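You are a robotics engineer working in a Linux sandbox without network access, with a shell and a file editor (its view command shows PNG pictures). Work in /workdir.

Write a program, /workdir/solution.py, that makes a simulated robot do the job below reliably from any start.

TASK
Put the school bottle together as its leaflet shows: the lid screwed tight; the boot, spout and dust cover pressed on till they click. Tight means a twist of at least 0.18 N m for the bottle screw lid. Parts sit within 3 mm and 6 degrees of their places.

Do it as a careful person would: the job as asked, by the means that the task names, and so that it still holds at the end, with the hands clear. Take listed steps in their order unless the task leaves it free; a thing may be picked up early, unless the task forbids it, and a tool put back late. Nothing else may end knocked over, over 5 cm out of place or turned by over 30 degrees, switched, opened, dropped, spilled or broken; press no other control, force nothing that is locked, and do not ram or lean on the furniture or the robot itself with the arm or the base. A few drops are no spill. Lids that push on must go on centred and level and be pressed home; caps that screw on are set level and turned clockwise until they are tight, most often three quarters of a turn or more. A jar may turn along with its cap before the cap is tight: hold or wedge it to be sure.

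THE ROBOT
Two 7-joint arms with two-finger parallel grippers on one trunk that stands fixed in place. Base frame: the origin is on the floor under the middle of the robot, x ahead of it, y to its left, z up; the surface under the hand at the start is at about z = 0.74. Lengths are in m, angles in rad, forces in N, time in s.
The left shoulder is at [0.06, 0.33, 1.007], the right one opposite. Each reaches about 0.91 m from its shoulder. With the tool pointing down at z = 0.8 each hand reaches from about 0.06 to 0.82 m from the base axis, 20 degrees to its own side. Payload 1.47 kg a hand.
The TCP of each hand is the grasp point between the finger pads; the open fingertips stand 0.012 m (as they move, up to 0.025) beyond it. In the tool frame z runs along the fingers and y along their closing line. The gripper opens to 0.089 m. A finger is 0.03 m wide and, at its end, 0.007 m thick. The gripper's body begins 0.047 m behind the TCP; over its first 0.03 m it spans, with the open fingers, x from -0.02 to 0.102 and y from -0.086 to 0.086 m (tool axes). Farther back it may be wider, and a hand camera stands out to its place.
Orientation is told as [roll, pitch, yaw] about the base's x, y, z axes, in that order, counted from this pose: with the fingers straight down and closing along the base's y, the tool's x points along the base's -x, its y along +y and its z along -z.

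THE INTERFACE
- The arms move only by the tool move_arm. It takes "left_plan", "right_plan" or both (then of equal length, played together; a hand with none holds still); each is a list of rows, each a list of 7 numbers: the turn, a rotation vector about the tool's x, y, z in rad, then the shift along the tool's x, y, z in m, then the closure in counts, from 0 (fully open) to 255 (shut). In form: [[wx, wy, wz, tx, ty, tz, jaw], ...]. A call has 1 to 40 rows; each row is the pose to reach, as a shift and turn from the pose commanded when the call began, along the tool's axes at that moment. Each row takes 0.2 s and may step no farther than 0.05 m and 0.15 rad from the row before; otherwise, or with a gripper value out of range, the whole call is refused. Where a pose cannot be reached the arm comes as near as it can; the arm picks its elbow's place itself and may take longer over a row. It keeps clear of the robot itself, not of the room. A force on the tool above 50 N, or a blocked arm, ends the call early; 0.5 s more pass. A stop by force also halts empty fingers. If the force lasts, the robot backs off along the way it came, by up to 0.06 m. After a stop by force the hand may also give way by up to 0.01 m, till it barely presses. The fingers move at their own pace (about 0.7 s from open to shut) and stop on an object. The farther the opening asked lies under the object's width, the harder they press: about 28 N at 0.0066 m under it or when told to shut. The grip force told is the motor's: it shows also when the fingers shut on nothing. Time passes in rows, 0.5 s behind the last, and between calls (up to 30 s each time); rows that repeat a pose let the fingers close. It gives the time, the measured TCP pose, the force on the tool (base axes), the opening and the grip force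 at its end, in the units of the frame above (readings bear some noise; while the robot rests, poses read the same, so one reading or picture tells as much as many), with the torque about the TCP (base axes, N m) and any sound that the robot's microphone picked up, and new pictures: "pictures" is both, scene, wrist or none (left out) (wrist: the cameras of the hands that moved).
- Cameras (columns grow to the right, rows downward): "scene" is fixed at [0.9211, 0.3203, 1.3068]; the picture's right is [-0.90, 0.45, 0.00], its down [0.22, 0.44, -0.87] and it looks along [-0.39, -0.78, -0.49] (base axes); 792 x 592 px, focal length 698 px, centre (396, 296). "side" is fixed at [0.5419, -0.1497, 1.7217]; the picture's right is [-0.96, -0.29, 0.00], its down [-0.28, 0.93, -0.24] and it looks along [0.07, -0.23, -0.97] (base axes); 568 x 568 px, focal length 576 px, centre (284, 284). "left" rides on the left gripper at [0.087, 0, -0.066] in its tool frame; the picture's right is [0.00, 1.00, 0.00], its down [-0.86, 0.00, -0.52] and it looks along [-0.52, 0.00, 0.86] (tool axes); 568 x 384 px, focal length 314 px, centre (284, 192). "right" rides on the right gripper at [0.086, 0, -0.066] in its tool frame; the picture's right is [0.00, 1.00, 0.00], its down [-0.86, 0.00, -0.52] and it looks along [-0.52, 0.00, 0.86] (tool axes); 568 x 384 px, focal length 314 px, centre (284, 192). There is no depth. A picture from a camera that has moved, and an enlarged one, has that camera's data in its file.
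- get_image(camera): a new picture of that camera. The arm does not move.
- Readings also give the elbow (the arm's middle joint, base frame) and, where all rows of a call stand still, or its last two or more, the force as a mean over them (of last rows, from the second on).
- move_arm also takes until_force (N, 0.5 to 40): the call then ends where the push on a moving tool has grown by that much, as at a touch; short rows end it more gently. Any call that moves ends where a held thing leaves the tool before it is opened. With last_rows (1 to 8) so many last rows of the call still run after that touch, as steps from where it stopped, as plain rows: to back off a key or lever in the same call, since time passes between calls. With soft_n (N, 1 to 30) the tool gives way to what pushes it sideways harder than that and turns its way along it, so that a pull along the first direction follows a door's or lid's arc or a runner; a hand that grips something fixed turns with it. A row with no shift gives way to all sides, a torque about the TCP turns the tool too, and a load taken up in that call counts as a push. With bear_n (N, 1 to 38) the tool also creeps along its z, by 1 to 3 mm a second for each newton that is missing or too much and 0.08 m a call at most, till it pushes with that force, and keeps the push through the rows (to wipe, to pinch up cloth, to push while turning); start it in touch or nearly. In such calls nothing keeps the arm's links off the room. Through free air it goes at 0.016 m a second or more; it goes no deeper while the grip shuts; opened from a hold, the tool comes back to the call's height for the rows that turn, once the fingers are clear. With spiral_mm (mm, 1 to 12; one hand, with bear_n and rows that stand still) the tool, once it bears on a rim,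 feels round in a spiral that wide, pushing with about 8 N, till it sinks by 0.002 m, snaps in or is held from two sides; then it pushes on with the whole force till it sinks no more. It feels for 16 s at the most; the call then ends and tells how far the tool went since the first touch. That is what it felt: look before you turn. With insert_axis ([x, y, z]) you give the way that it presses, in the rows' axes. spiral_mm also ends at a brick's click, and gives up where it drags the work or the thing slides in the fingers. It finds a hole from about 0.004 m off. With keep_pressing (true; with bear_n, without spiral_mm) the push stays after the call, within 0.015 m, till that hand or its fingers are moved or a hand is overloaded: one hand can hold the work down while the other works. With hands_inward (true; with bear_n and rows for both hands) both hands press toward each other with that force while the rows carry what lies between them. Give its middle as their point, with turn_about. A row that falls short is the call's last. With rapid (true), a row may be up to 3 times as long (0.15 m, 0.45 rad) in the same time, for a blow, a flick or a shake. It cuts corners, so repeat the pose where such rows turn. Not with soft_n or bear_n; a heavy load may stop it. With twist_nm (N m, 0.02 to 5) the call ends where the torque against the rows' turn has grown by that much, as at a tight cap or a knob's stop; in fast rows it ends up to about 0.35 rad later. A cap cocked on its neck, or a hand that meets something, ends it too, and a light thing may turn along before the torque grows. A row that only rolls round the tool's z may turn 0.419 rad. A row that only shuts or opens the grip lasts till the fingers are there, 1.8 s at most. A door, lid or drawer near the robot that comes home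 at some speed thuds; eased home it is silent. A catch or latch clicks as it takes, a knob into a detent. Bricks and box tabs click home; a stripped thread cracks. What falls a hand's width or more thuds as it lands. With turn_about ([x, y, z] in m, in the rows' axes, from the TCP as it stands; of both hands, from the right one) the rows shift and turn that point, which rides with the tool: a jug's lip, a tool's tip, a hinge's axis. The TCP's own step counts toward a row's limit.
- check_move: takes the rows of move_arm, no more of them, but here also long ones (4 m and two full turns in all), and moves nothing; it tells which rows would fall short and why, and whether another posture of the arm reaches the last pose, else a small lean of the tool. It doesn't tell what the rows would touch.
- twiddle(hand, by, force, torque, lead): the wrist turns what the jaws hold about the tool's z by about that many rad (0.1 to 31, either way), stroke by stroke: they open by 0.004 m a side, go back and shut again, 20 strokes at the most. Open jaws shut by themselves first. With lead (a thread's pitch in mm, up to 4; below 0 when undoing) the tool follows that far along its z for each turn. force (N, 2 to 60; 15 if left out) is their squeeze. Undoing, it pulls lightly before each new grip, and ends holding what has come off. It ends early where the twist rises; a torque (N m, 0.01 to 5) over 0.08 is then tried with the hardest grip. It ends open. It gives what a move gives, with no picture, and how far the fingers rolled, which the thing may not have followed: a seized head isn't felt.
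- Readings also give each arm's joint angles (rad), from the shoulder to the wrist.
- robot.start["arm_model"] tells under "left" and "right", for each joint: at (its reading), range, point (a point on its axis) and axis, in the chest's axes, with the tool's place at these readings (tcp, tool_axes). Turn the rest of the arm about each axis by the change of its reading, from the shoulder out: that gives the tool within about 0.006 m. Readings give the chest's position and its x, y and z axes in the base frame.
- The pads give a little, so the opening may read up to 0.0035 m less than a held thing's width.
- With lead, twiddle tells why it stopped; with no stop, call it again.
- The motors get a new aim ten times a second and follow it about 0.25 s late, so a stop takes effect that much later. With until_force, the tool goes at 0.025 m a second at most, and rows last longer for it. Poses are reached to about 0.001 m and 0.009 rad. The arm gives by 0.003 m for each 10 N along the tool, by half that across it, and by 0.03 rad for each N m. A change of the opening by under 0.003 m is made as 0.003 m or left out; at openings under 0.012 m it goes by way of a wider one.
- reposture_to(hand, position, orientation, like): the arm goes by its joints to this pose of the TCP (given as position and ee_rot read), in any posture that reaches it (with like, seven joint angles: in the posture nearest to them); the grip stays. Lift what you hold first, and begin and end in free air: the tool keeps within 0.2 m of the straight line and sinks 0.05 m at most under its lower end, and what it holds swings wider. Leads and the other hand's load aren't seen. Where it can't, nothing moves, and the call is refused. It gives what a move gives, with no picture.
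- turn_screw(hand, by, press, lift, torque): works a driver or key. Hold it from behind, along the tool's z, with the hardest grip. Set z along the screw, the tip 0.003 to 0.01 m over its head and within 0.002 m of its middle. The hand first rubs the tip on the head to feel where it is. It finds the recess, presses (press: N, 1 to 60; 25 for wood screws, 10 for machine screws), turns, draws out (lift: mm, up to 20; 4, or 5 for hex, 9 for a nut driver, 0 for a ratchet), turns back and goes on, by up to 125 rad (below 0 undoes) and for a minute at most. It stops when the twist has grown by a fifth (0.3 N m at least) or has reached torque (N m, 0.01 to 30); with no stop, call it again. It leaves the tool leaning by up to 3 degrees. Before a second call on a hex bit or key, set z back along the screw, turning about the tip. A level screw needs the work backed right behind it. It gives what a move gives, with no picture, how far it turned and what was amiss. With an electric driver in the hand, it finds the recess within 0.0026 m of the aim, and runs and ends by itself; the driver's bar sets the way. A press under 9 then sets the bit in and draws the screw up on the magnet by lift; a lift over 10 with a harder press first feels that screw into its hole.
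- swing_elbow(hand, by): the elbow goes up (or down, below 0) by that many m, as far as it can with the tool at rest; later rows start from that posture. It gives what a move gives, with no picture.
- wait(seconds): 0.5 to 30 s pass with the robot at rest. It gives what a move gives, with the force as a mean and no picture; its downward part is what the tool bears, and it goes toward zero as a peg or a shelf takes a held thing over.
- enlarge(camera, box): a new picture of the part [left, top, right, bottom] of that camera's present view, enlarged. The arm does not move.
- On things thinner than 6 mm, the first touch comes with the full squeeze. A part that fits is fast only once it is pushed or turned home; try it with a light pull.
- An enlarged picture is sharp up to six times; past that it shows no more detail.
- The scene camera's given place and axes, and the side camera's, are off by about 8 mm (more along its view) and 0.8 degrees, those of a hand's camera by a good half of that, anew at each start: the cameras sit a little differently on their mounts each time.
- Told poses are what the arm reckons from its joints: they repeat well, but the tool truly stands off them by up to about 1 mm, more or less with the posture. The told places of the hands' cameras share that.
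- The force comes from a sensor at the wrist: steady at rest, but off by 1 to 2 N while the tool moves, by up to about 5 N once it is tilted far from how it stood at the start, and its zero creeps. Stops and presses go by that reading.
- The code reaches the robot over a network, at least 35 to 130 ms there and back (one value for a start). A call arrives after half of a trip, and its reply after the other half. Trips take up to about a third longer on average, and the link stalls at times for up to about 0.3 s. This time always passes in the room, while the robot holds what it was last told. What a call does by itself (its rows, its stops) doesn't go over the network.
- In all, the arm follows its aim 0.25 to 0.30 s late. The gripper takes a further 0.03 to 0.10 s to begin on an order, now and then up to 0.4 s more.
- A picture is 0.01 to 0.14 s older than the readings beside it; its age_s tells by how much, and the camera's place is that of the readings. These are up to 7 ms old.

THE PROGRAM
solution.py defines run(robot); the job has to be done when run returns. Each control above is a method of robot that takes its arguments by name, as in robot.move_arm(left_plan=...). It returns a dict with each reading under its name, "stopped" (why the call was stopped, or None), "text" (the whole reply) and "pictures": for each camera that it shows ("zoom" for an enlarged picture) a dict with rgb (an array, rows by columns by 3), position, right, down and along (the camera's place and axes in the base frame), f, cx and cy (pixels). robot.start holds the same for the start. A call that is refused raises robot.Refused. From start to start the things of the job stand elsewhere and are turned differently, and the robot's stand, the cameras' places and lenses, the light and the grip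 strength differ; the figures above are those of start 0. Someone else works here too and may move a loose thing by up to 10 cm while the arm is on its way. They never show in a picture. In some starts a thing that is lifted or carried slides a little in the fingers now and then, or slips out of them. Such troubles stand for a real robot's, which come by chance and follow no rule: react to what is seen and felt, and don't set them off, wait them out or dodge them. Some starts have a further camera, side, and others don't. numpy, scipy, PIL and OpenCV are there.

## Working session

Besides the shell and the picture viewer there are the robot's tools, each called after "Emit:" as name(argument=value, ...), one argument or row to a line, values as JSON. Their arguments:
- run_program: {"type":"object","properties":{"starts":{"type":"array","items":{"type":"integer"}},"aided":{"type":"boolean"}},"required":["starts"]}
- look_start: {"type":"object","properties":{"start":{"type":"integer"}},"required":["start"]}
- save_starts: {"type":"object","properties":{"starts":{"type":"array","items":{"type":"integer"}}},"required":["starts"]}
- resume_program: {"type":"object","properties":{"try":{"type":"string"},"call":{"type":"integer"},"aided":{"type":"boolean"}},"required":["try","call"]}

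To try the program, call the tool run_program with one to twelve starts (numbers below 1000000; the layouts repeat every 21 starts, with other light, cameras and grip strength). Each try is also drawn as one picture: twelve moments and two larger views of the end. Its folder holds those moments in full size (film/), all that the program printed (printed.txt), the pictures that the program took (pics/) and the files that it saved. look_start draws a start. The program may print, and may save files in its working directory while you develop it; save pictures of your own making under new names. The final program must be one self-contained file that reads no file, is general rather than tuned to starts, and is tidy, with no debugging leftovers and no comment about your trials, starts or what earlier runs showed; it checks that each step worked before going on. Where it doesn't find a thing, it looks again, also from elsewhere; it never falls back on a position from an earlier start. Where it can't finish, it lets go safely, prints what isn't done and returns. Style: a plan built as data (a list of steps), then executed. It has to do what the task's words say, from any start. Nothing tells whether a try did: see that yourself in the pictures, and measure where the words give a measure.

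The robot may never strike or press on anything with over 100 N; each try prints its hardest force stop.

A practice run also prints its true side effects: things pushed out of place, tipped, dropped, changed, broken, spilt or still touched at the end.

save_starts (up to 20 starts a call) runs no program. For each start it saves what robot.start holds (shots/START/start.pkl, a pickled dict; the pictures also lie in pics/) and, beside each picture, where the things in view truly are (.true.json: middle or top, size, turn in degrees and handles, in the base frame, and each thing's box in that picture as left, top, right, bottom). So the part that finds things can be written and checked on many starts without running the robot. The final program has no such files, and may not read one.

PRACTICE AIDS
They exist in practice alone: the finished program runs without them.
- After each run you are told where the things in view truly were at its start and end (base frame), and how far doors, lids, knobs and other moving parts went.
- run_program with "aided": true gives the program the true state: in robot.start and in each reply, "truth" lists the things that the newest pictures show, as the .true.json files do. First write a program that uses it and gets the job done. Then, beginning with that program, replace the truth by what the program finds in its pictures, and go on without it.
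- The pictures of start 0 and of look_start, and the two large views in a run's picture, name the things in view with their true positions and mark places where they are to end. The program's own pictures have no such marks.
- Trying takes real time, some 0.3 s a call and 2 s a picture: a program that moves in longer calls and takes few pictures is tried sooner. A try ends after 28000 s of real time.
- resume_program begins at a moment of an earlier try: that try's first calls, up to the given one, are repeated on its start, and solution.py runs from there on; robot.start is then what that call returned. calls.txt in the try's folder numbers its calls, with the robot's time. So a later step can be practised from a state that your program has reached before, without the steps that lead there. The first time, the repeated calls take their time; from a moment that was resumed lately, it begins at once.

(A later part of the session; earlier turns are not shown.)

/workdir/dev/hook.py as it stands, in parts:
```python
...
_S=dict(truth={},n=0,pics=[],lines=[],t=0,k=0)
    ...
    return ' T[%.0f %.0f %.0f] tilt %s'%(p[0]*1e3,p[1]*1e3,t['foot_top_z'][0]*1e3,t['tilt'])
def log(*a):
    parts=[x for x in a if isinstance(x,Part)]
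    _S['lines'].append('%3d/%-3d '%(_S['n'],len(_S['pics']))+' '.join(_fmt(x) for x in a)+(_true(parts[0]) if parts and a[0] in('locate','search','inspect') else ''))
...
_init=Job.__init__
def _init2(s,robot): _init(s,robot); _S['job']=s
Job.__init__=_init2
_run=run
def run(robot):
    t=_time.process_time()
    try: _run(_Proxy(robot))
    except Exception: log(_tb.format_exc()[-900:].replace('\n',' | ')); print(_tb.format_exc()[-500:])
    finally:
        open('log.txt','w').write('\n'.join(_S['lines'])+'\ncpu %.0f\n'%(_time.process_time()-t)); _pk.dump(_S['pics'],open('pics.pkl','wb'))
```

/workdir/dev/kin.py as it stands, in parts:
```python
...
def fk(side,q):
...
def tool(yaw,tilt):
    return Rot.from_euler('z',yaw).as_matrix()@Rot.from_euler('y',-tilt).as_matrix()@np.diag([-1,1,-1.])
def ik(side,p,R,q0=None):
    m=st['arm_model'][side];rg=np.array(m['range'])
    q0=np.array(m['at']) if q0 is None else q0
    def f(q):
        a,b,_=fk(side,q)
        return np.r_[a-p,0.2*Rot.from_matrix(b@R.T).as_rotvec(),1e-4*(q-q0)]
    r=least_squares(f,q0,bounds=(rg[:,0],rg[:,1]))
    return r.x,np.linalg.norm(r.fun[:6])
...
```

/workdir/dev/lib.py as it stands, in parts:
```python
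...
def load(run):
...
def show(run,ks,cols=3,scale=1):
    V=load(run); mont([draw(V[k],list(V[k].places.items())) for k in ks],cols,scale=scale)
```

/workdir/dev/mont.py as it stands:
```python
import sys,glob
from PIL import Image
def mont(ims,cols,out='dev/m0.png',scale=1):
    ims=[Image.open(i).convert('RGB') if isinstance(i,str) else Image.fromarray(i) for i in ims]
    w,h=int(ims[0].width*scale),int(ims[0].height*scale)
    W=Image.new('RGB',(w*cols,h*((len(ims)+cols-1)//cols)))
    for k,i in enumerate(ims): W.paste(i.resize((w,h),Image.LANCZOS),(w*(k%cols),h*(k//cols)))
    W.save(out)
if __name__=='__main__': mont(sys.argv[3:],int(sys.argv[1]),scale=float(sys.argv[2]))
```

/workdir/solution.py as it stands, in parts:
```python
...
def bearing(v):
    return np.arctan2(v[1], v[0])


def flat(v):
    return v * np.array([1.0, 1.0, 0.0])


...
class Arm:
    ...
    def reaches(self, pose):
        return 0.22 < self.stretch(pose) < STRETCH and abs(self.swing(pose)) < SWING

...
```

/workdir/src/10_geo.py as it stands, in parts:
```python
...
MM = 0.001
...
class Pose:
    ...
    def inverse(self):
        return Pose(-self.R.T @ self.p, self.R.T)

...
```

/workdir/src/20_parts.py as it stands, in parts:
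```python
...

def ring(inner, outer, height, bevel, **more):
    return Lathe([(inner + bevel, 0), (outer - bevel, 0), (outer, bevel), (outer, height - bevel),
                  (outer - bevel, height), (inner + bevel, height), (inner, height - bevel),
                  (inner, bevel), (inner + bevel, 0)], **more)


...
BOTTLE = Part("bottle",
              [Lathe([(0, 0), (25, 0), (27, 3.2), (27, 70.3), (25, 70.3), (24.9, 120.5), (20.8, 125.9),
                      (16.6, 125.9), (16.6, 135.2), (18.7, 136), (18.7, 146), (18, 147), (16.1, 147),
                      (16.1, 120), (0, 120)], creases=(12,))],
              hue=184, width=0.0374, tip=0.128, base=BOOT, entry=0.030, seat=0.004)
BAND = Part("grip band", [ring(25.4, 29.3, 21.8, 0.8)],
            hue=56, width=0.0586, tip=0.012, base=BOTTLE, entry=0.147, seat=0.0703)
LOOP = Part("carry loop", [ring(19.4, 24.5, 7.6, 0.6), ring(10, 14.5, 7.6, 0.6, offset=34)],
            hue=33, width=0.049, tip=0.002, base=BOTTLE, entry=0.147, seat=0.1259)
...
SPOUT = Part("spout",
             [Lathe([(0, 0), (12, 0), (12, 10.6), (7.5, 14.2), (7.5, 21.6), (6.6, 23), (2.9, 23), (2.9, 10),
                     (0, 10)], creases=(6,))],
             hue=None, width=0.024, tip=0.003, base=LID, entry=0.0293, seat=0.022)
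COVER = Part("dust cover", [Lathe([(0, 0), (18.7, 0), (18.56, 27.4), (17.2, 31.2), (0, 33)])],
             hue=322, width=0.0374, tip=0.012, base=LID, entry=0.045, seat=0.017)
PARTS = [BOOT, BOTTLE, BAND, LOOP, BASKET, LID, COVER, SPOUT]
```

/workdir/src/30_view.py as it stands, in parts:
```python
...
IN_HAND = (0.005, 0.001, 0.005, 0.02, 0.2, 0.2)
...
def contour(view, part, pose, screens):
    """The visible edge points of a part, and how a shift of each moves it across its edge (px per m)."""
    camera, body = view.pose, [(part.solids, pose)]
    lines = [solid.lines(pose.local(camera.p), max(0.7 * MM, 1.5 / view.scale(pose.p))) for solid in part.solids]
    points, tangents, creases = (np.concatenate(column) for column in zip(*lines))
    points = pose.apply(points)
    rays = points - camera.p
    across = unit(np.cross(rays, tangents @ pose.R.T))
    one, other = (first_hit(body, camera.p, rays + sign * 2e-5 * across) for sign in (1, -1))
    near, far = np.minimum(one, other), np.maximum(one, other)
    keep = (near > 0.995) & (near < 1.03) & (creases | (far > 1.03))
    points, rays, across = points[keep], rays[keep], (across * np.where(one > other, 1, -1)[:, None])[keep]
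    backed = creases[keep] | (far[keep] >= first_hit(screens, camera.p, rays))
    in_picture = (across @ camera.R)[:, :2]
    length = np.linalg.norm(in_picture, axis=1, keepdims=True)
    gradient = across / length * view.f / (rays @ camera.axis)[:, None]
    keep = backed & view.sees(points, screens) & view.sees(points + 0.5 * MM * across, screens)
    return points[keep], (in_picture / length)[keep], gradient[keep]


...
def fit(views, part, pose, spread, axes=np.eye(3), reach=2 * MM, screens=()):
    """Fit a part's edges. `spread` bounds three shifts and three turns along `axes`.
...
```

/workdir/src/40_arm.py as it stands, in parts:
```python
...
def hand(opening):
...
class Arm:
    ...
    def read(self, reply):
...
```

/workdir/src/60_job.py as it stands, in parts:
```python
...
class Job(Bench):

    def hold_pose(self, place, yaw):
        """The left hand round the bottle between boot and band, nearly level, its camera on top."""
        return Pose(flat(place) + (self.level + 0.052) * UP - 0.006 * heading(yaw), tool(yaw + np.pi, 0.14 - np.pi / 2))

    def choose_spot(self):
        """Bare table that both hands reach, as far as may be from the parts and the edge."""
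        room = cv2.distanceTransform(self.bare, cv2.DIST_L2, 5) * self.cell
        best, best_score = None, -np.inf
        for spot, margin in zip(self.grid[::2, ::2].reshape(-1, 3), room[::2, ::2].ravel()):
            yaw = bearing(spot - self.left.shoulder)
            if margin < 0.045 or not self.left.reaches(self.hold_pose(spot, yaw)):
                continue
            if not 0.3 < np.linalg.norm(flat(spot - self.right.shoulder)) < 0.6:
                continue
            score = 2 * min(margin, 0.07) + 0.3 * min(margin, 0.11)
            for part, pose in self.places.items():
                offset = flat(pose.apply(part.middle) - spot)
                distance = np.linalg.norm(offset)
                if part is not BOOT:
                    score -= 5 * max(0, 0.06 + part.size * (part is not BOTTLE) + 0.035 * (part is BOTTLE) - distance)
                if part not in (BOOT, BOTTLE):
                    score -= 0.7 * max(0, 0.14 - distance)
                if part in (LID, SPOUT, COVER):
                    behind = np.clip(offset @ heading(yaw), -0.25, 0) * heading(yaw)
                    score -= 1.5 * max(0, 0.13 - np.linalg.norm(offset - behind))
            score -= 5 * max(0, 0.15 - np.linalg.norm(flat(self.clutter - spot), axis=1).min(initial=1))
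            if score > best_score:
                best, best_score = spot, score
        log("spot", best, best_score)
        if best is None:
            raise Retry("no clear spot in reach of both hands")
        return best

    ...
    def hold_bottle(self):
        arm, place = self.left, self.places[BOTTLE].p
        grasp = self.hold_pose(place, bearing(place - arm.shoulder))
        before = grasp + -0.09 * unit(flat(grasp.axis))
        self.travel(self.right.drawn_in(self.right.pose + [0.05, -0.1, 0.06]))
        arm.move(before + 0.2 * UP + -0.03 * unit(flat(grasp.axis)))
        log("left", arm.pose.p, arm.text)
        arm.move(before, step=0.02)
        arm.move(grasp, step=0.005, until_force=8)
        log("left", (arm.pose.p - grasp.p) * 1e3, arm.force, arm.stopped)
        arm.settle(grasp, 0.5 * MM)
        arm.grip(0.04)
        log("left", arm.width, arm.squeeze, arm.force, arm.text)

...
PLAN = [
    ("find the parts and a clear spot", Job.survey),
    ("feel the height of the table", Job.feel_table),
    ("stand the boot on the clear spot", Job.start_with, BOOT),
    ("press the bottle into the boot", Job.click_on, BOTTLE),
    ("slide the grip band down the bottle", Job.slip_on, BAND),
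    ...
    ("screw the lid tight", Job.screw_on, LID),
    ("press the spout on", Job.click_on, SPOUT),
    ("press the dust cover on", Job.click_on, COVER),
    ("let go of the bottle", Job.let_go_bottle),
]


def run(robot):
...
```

View /workdir/dev/m0.png

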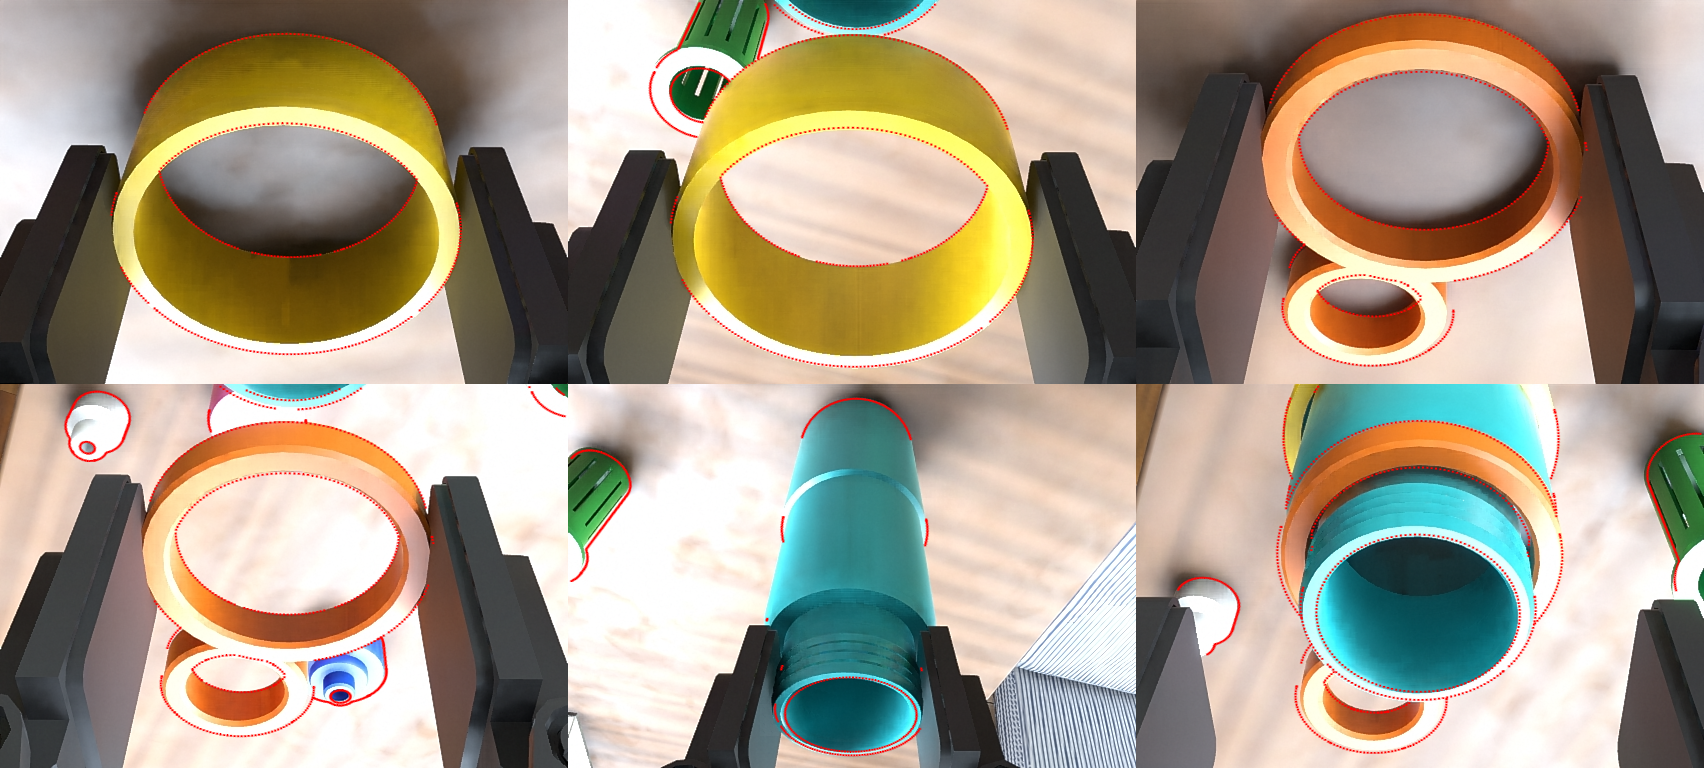

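```bash
cd /workdir; python - <<'E'
def sub(f,a,b):
    s=open(f).read(); assert s.count(a)==1,(f,a,s.count(a)); open(f,'w').write(s.replace(a,b))
sub('src/30_view.py','keep = (near > 0.995) & (near < 1.03) & (creases | (far > 1.03))','keep = (near < 1.03) & ((far > 1.03) | creases & (near > 0.995))')
E
cat > dev/t5.py <<'E'
from lib import *
V=load('019')
for cr in [(),(5,),(6,),(4,5),(3,6),(4,6),(3,5),(3,4,5,6)]:
    for s in BAND.solids+LOOP.solids: s.creases=cr
    print(cr)
    for k,part in ((33,BAND),(35,BAND),(44,LOOP),(46,LOOP),(22,BOTTLE),(24,BOTTLE)):
        if part is BOTTLE and cr: continue
        v=V[k-1]; z=V[k]; ih=Pose(*z.e['held'][1:])
        pose,_=fit([v],part,v.hand*ih,IN_HAND,v.hand.R,reach=3*MM)
        pose,s=fit([z],part,pose,IN_HAND,z.hand.R,reach=1.2*MM)
        seen=z.hand.inverse()*pose
        print('  ',part.name,(seen.p-ih.p)*1e3,np.degrees(np.cross(ih.axis,seen.axis)),round(s,2))
E
python dev/t5.py; cat > dev/t6.py <<'E'
from kin import *
np.set_printoptions(precision=2,suppress=True)
for p in ([.64,-.18,.792],[.58,-.2,.792],[.55,-.3,.792],[.7,-.15,.792]):
    p=np.array(p); b=np.arctan2(p[1]-.33,p[0]-.06)
    for off in (-.5,-.3,.3,.5):
        R=tool(b+off+np.pi,.14-np.pi/2)
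        for q0 in ([.8,.6,0,1.8,2.6,.7,-2.2],[.8,.6,0,1.8,-2.6,.7,-2.2],[.8,.6,0,1.8,0,-.7,0]):
            q,e=ik('left',p,R,np.array(q0)); 
            if e<1e-3 and abs(q[2])<.5: print(p,off,q,fk('left',q)[2][3],fk('left',q)[2][5])
E
python dev/t6.py; python dev/mont.py 2 1 start0/pics/000_side.png start0/pics/000_left.png
```

```text
()
   grip band [ 0.55  0.12 -0.72] [-0.02  0.55 -0.  ] 0.89
   grip band [-4.91 -0.39  6.6 ] [-2.8  -4.95  0.03] 0.54
   carry loop [-4.09 -0.1   2.02] [-0.3   5.13  0.  ] 0.59
   carry loop [ 0.11 -0.    0.04] [-0.06 -0.21  0.  ] 0.78
   bottle [ 0.47  0.23 -0.37] [-0.48  0.15  0.07] 0.88
   bottle [ 0.61 -0.1  -0.53] [-0.35  0.12  0.05] 0.91
(5,)
   grip band [ 0.53  0.12 -0.71] [-0.03  0.67 -0.  ] 0.67
   grip band [-0.13  0.12  1.13] [ 0.23 -3.4   0.02] 0.52
   carry loop [ 0.48  0.03 -0.33] [ 0.29 -0.07 -0.  ] 0.79
   carry loop [ 0.64 -0.02 -0.6 ] [ 0.03  0.21 -0.  ] 0.76
(6,)
   grip band [ 0.66  0.12 -0.88] [ 0.   0.6 -0. ] 0.84
   grip band [ 0.58  0.12 -0.83] [ 0.01  0.43 -0.  ] 0.84
   carry loop [-4.42 -0.12  2.43] [-0.26  4.95  0.  ] 0.59
   carry loop [0.1  0.   0.05] [-0.06 -0.19  0.  ] 0.8
(4, 5)
   grip band [ 0.67  0.13 -0.85] [-0.03  0.72 -0.01] 0.61
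   grip band [ 0.55  0.13 -0.77] [ 0.01  0.53 -0.  ] 0.65
   carry loop [ 0.21  0.06 -0.06] [ 0.17 -0.1  -0.  ] 0.75
   carry loop [ 0.33 -0.01 -0.31] [ 0.1   0.12 -0.  ] 0.75
(3, 6)
   grip band [ 0.66  0.12 -0.91] [-0.02  0.73 -0.01] 0.77
   grip band [ 0.56  0.11 -0.82] [-0.05  0.48 -0.  ] 0.75
   carry loop [ 0.18 -0.    0.01] [ 0.04 -0.24 -0.  ] 0.85
   carry loop [ 0.12 -0.    0.05] [-0.06 -0.2   0.  ] 0.81
(4, 6)
   grip band [ 0.73  0.12 -0.94] [-0.   0.6 -0. ] 0.76
   grip band [ 0.65  0.13 -0.88] [ 0.01  0.43 -0.  ] 0.76
   carry loop [ 0.12 -0.    0.04] [-0.13 -0.02  0.  ] 0.82
   carry loop [-0.01 -0.01  0.12] [ 0.04 -0.14 -0.  ] 0.78
(3, 5)
   grip band [ 0.37  0.08 -0.62] [-0.3   0.8  -0.01] 0.64
   grip band [ 0.31  0.08 -0.59] [-0.25  0.58 -0.  ] 0.68
   carry loop [ 0.41  0.01 -0.26] [ 0.2  -0.11 -0.  ] 0.8
   carry loop [ 0.55 -0.01 -0.49] [-0.    0.08  0.  ] 0.78
(3, 4, 5, 6)
   grip band [ 0.69  0.12 -0.95] [-0.04  0.87 -0.01] 0.62
   grip band [ 0.62  0.12 -0.9 ] [-0.08  0.67 -0.  ] 0.6
   carry loop [ 0.23  0.01 -0.09] [ 0.17 -0.17 -0.  ] 0.76
   carry loop [ 0.17 -0.01 -0.08] [ 0.01 -0.08 -0.  ] 0.76
[ 0.64 -0.18  0.79] -0.5 [ 0.71  1.05 -0.19  1.44  2.38  1.   -2.57] [0.28 0.16 1.11] [0.52 0.03 0.89]
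[ 0.64 -0.18  0.79] -0.5 [ 0.47  1.65 -0.11  0.61 -1.02 -0.92  0.8 ] [0.32 0.2  0.93] [0.61 0.08 0.77]
[ 0.64 -0.18  0.79] -0.3 [ 0.79  1.   -0.2   1.51  2.68  0.9  -2.72] [0.26 0.14 1.12] [0.49 0.   0.9 ]
[ 0.64 -0.18  0.79] -0.3 [ 0.54  1.4   0.01  1.18 -0.6  -0.95  0.3 ] [0.32 0.18 1.  ] [0.53 0.05 0.75]
[ 0.64 -0.18  0.79] 0.3 [ 0.92  1.4  -0.04  1.19  0.61 -0.94 -0.27] [0.24 0.09 1.  ] [ 0.4  -0.09  0.75]
[ 0.64 -0.18  0.79] 0.5 [ 0.97  1.65  0.1   0.62  1.03 -0.92 -0.79] [0.22 0.09 0.93] [ 0.38 -0.18  0.77]
[ 0.58 -0.2   0.79] -0.5 [ 0.8   0.97 -0.21  1.6   2.41  1.07 -2.62] [0.26 0.14 1.13] [0.48 0.02 0.89]
[ 0.58 -0.2   0.79] -0.5 [ 0.57  1.44 -0.1   1.08 -0.89 -1.06  0.55] [0.31 0.17 0.99] [0.55 0.05 0.76]
[ 0.58 -0.2   0.79] -0.3 [ 0.84  0.92 -0.17  1.67  2.69  0.96 -2.78] [0.24 0.14 1.14] [ 0.45 -0.    0.9 ]
[ 0.58 -0.2   0.79] -0.3 [ 0.61  1.32  0.01  1.39 -0.56 -1.05  0.22] [0.3  0.16 1.03] [0.48 0.03 0.75]
[ 0.58 -0.2   0.79] 0.3 [ 0.98  1.31 -0.01  1.39  0.56 -1.04 -0.22] [0.23 0.08 1.03] [ 0.35 -0.09  0.75]
[ 0.58 -0.2   0.79] 0.5 [ 1.02  1.44  0.1   1.08  0.89 -1.06 -0.55] [0.21 0.07 0.99] [ 0.33 -0.16  0.76]
[ 0.55 -0.3   0.79] -0.5 [ 0.87  1.12 -0.14  1.28  2.34  0.93 -2.53] [0.25 0.12 1.09] [ 0.47 -0.07  0.89]
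[ 0.55 -0.3   0.79] -0.3 [ 0.93  1.07 -0.14  1.36  2.64  0.82 -2.7 ] [0.23 0.11 1.1 ] [ 0.44 -0.09  0.89]
[ 0.55 -0.3   0.79] -0.3 [ 0.7   1.51  0.07  0.95 -0.7  -0.82  0.36] [0.28 0.14 0.97] [ 0.49 -0.05  0.76]
[ 0.55 -0.3   0.79] 0.3 [ 1.1   1.51 -0.03  0.94  0.68 -0.83 -0.39] [0.19 0.07 0.97] [ 0.32 -0.18  0.76]
[ 0.7  -0.15  0.79] -0.5 [ 0.65  1.14 -0.22  1.28  2.38  0.96 -2.49] [0.3  0.16 1.08] [0.56 0.05 0.89]
[ 0.7  -0.15  0.79] -0.3 [ 0.73  1.09 -0.22  1.35  2.67  0.84 -2.65] [0.28 0.15 1.1 ] [0.53 0.02 0.89]
[ 0.7  -0.15  0.79] -0.3 [ 0.45  1.52  0.02  0.92 -0.68 -0.83  0.41] [0.32 0.2  0.97] [0.58 0.07 0.76]
[ 0.7  -0.15  0.79] 0.3 [ 0.86  1.52 -0.09  0.93  0.71 -0.81 -0.36] [0.26 0.11 0.97] [ 0.45 -0.09  0.76]
```

View /workdir/dev/m0.png

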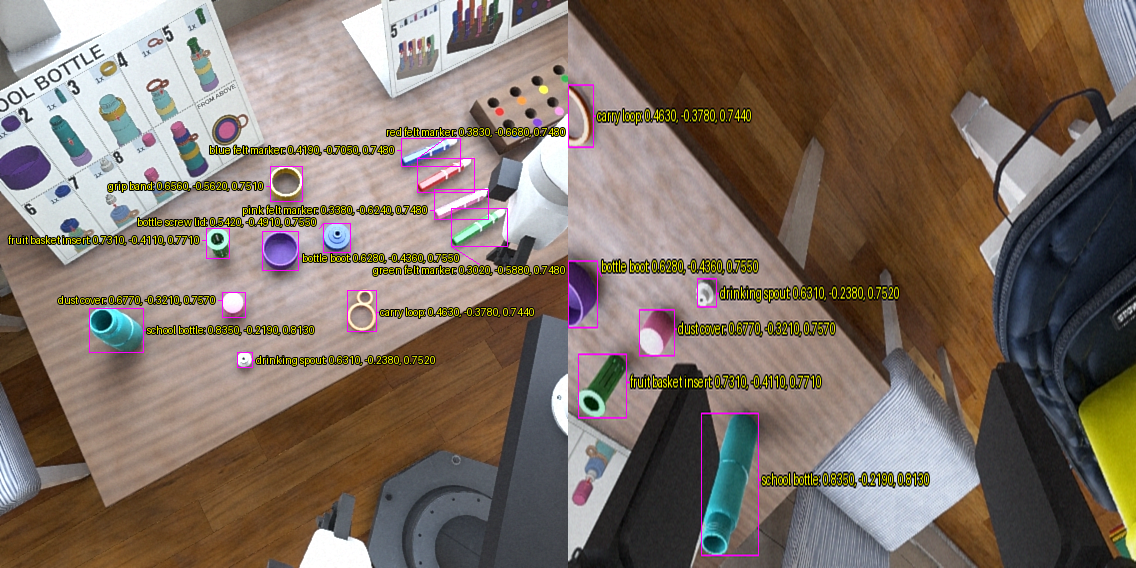

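```bash
cd /workdir; python - <<'E'
def sub(f,a,b):
    s=open(f).read(); assert s.count(a)==1,(f,a,s.count(a)); open(f,'w').write(s.replace(a,b))
J='src/60_job.py'; P='src/20_parts.py'
sub(P,'(inner + bevel, 0)], **more)','(inner + bevel, 0)], (3, 6), offset)')
sub(P,'def ring(inner, outer, height, bevel, **more):','def ring(inner, outer, height, bevel, offset=0.0):')
sub(J,'''    def hold_pose(self, place, yaw):
        """The left hand round the bottle between boot and band, nearly level, its camera on top."""
''','''    def hold_pose(self, place):
        """The left hand round the bottle between boot and band, nearly level, its camera on top.

        It comes in at an angle to its arm, which keeps the wrist joints off their ends.
        """
        yaw = bearing(place - self.left.shoulder) - 0.4
''')
sub(J,'''            yaw = bearing(spot - self.left.shoulder)
            if margin < 0.045 or not self.left.reaches(self.hold_pose(spot, yaw)):
                continue
''','''            if margin < 0.045 or np.linalg.norm(flat(spot - self.left.shoulder)) > 0.82:
                continue
            yaw = bearing(self.hold_pose(spot).axis)
''')
sub(J,'grasp = self.hold_pose(place, bearing(place - arm.shoulder))','grasp = self.hold_pose(place)')
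sub(J,'''    ("press the spout on", Job.click_on, SPOUT),
    ("press the dust cover on", Job.click_on, COVER),
    ("let go of the bottle", Job.let_go_bottle),
''','''    ("let go of the bottle", Job.let_go_bottle),
    ("press the spout on", Job.click_on, SPOUT),
    ("press the dust cover on", Job.click_on, COVER),
''')
H='dev/hook.py'
sub(H,'''def log(*a):
''','''_RESUME=None
def _state(j):
    d={k:v for k,v in vars(j).items() if isinstance(v,(int,float,np.ndarray,np.floating,str))}
    return dict(plain=d,places={q.name:(v.p,v.R) for q,v in j.places.items()},fitted=[q.name for q in j.fitted],mount=j.camera.mount,cast=j.camera.cast,opening=(j.right.opening,j.left.opening),start=_S['start'])
def log(*a):
    if a[0]=='==': _S.setdefault('states',{})[_S['n']]=dict(_state(_S['job']),text=a[1])
''')
sub(H,'''def _init2(s,robot): _init(s,robot); _S['job']=s
''','''def _init2(s,robot):
    _S['start']={**robot.start,'pictures':{'right':robot.start['pictures']['right']}} if not _RESUME else _RESUME['start']
    if _RESUME: robot.start=_RESUME['start']
    _init(s,robot); _S['job']=s
    if _RESUME:
        r=robot.wait(seconds=.5); N={q.name:q for q in PARTS}
        for arm,o in zip((s.right,s.left),_RESUME['opening']): arm.read(r); arm.aim=arm.pose; arm.opening=o
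        vars(s).update(_RESUME['plain']); s.places={N[k]:Pose(*v) for k,v in _RESUME['places'].items()}; s.fitted=[N[k] for k in _RESUME['fitted']]
        s.camera.mount,s.camera.cast=_RESUME['mount'],_RESUME['cast']
        del PLAN[:[p[0] for p in PLAN].index(_RESUME['text'])]
''')
sub(H,"_pk.dump(_S['pics'],open('pics.pkl','wb'))","_pk.dump(_S['pics'],open('pics.pkl','wb')); _pk.dump(_S.get('states'),open('states.pkl','wb'))")
E
cat > dev/build.sh <<'E'
#!/bin/bash
# build.sh | build.sh final | build.sh RUN CALL [step text]
cd /workdir
if [ "$1" = final ]; then cat src/*.py | grep -vE '^\s*log\(' > solution.py; else cat src/*.py dev/hook.py > solution.py; fi
if [ -n "$2" ]; then python - "$@" >> solution.py <<'F'
import sys,glob,pickle,zlib,base64
s=pickle.load(open(glob.glob('runs/%s*/states.pkl'%sys.argv[1])[0],'rb'))[int(sys.argv[2])]
if len(sys.argv)>3: s['text']=sys.argv[3]
s['start']['pictures']['right']['rgb']=s['start']['pictures']['right']['rgb']*0
print('\nimport zlib,base64\n_RESUME=_pk.loads(zlib.decompress(base64.b64decode(%r)))'%base64.b64encode(zlib.compress(pickle.dumps(s))))
F
fi
python -c "import ast;ast.parse(open('solution.py').read())" && wc -lc solution.py
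E
dev/build.sh
```

```text
 1246 60591 solution.py
```

Emit:
run_program(
  starts=[4],
  aided=true,
)

```text
start 4: the program ran to its end; ended at 349 s after 247 calls; force stops 0; side effects: kid bottle is still touched; kid lid is still touched; picture: runs/020_start4/film.png
truly, at the start (base frame, m): bottle boot middle [0.638, -0.386, 0.755], turned -122.0 degrees; grip band middle [0.558, -0.552, 0.751], turned -66.0 degrees; carry loop middle [0.452, -0.471, 0.744], turned -145.0 degrees; fruit basket insert middle [0.698, -0.271, 0.771], turned -61.0 degrees; school bottle middle [0.747, -0.152, 0.813], turned -116.0 degrees; bottle screw lid middle [0.552, -0.434, 0.755], turned -120.0 degrees; drinking spout middle [0.514, -0.258, 0.752], turned -111.0 degrees; dust cover middle [0.583, -0.27, 0.757], turned -129.0 degrees; green felt marker middle [0.302, -0.588, 0.748], turned -41.0 degrees; pink felt marker middle [0.338, -0.624, 0.748], turned -48.0 degrees; red felt marker middle [0.382, -0.669, 0.748], turned -43.0 degrees; blue felt marker middle [0.419, -0.705, 0.748], turned -49.0 degrees; yellow marker cap middle [0.238, -0.692, 0.759], turned -45.0 degrees; purple marker cap middle [0.194, -0.648, 0.759], turned -45.0 degrees; pink marker cap middle [0.198, -0.731, 0.759], turned -45.0 degrees; red marker cap middle [0.154, -0.687, 0.759], turned -45.0 degrees
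truly, at the end (base frame, m): bottle boot middle [0.641, -0.181, 0.755], turned -173.0 degrees; grip band middle [0.641, -0.18, 0.825], turned -26.0 degrees; carry loop middle [0.633, -0.19, 0.873], turned -131.0 degrees; fruit basket insert middle [0.641, -0.181, 0.862], turned -56.0 degrees; school bottle middle [0.641, -0.181, 0.818], turned -116.0 degrees; bottle screw lid middle [0.663, -0.2, 0.92], turned 55.0 degrees; drinking spout middle [0.514, -0.258, 0.752], turned -111.0 degrees; dust cover middle [0.583, -0.27, 0.757], turned -129.0 degrees
)
    ~~~~~~^^^^^^^^^^^^^^^^^
  File "solution.py", line 1133, in screw_on
    put = self.bring(part)
  File "solution.py", line 1062, in bring
    self.locate_base(view, part.base)
    ~~~~~~~~~~~~~~~~^^^^^^^^^^^^^^^^^
  File "solution.py", line 1045, in locate_base
    shift = self.locate(view, base).p - before.p
            ~~~~~~~~~~~^^^^^^^^^^^^
  File "solution.py", line 731, in locate
    raise Retry(f"the {part.name} is not where it was")
<run_path>.Retry: the bottle is not where it was
```

```bash
cd /workdir; grep -v press runs/020*/log.txt | tail -n +20 | cut -c1-330; cat > dev/t5.py <<'E'
from lib import *
V=load('020'); n=len(V)-1
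show('020',[n-2,n-1,n],3)
E
python dev/t5.py
```

```text
 41/10  stand [0.34 -0.61 -0.19] 0.0559
 63/16  mount [3.1 0.5 -5.3 -5.4 -1.3 -1.8]
 63/16  locate boot [641.4 -181.1 740.0] 0 0 T[642 -181 740] tilt 0
 63/16  grasp bottle 2.40 [0.00 -0.15 0.00] 0.17
 68/18  locate bottle [746.6 -151.3 740.0] 0.92 0.93 T[747 -152 740] tilt 0
 73/20  locate bottle [747.1 -151.6 740.0] 0.95 0.84 T[747 -152 740] tilt 0
 75/20  closed bottle 0.0375 28.90 [-0.30 -0.10 0.40]
 78/22  load bottle [0.53 1.42 -0.44] [-0.77 0.01 0.11] 0.87
 85/24  load bottle [0.71 1.09 -0.51] [-0.63 0.03 0.09] 0.92
 86/25  locate boot [641.7 -181.0 740.0] 0.90 1.00 T[642 -181 740] tilt 0
 91/25  lowered bottle [0.16 -0.49 1.31] [-0.40 -0.20 1.00] 0.0375
 99/25     ! heard: snap
107/27  locate bottle [641.1 -180.4 744.1] lean 0.1 0.90 0.87 T[641 -180 744] tilt 0
107/27  inspect bottle [-0.65 0.58 0.06] 0.13 T[641 -180 744] tilt 0
107/27  == slide the grip band down the bottle
107/27  grasp grip band 2.40 [0.00 0.00 0.00] 0.0001
113/29  locate grip band [557.9 -552.3 740.0] 0.88 0.86 T[558 -552 740] tilt 0
118/31  locate grip band [557.7 -552.7 740.0] 0.83 0.69 T[558 -552 740] tilt 0
122/31  closed grip band 0.0589 27.80 [-0.10 -0.40 0.70]
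125/33  load grip band [0.91 -0.30 -0.91] [-0.04 0.74 0.00] 0.75
132/35  load grip band [0.63 -0.37 -0.76] [-0.35 0.78 0.00] 0.81
133/36  locate bottle [641.3 -180.1 744.0] 0.76 0.90 T[641 -180 744] tilt 0
139/36  lowered grip band [0.42 0.37 0.11] [-0.20 -0.30 2.40] 0.0589
145/38  locate grip band [641.3 -179.5 813.0] lean 2.0 0.43 0.85 T[641 -179 814] tilt 0
145/38  inspect grip band [-0.01 0.59 -1.34] 1.96 T[641 -179 814] tilt 0
145/38  == lay the carry loop round the neck
145/38  grasp carry loop 1.22 [0.00 0.00 0.00] 0.0120
151/40  locate carry loop [461.3 -464.7 740.0] 0.79 0.81 T[462 -464 740] tilt 0
156/42  locate carry loop [461.7 -464.8 740.0] 0.82 0.84 T[462 -464 740] tilt 0
158/42  closed carry loop 0.0475 27.50 [0.30 -0.10 0.70]
161/44  load carry loop [0.15 -0.34 0.22] [0.13 -0.14 -0.00] 0.84
168/46  load carry loop [0.02 -0.35 0.26] [0.05 -0.18 -0.00] 0.76
169/47  locate bottle [641.4 -180.5 744.0] 0.75 0.85 T[641 -180 744] tilt 0
174/47  lowered carry loop [-0.06 0.23 -0.30] [0.40 -0.20 0.90] 0.0475
180/49  locate carry loop [640.8 -180.2 865.6] lean 5.2 0.34 0.57 T[642 -181 869] tilt 0
180/49  inspect carry loop [-0.6 0.3 -4.3] 5.21 T[642 -181 869] tilt 0
180/49  == hang the fruit basket in the mouth
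180/49  grasp fruit basket -0.60 [0.00 0.00 0.00] 0.0150
186/51  locate fruit basket [697.2 -270.9 740.0] 0.87 1.00 T[698 -271 740] tilt 0
191/53  locate fruit basket [697.0 -270.8 740.0] 0.92 1.00 T[698 -271 740] tilt 0
192/53  closed fruit basket 0.0367 27.60 [0.00 -0.50 0.70]
195/55  load fruit basket [0.64 -0.30 -0.06] [-0.05 0.09 -0.00] 0.98
202/57  load fruit basket [0.62 -0.18 -0.09] [-0.14 0.03 -0.00] 0.97
203/58  locate bottle [641.0 -180.4 744.0] 0.67 0.83 T[641 -180 744] tilt 0
206/58  lowered fruit basket [-0.04 0.81 2.11] [0.20 -0.50 0.90] 0.0367
212/60  locate fruit basket [624.0 -171.5 841.4] lean 20.3 0.34 0.43 T[642 -180 831] tilt 0
212/60  inspect fruit basket [-17.0 8.8 9.8] 20.34 T[642 -180 831] tilt 0
212/60  == hold the bottle
216/60  left [0.59 -0.07 0.99] left_joint angles: [0.592, 0.3, -0.115, 2.053, 2.244, 0.869, -2.524] | left_elbow: [0.177, 0.2588, 1.271] | right_joint angles: [-0.363, 0.7, 0.738, 1.138, -0.445, 1.457, 0.634] | left joints allow a turn about the tool's z of: [0.524, -5.585]
218/60  left [-1.27 -0.14 -0.73] [-1.20 0.80 -2.60] None
221/60  left 0.0521 27.50 [-1.30 0.70 -2.30] left_joint angles: [0.667, 1.004, -0.091, 1.497, 2.485, 0.934, -2.702] | left_elbow: [0.2792, 0.164, 1.1199] | right_joint angles: [-0.363, 0.7, 0.738, 1.138, -0.445, 1.457, 0.632] | left joints allow a turn about the tool's z of: [1.047, -6.283]
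221/60  == screw the lid tight
221/60  grasp lid -0.40 [0.00 0.00 0.00] 0.0001
226/62  locate lid [551.9 -433.7 740.0] 0.95 0.97 T[552 -434 740] tilt 0
231/64  locate lid [551.7 -433.8 740.0] 0.96 0.97 T[552 -434 740] tilt 0
235/64  closed lid 0.0475 28.10 [0.20 -0.30 0.40]
238/66  load lid [0.58 -0.38 -0.30] [-0.05 -0.14 -0.00] 0.95
246/68  load lid [0.47 -0.37 -0.22] [-0.06 -0.25 -0.00] 0.90
247/69  locate bottle [655.6 -188.6 744.0] 0.0469 0.0612 T[641 -181 744] tilt 0
247/69  Traceback (most recent call last): |   File "solution.py", line 1243, in run |     try: _run(_Proxy(robot)) |          ~~~~^^^^^^^^^^^^^^^ |   File "solution.py
cpu 52
```

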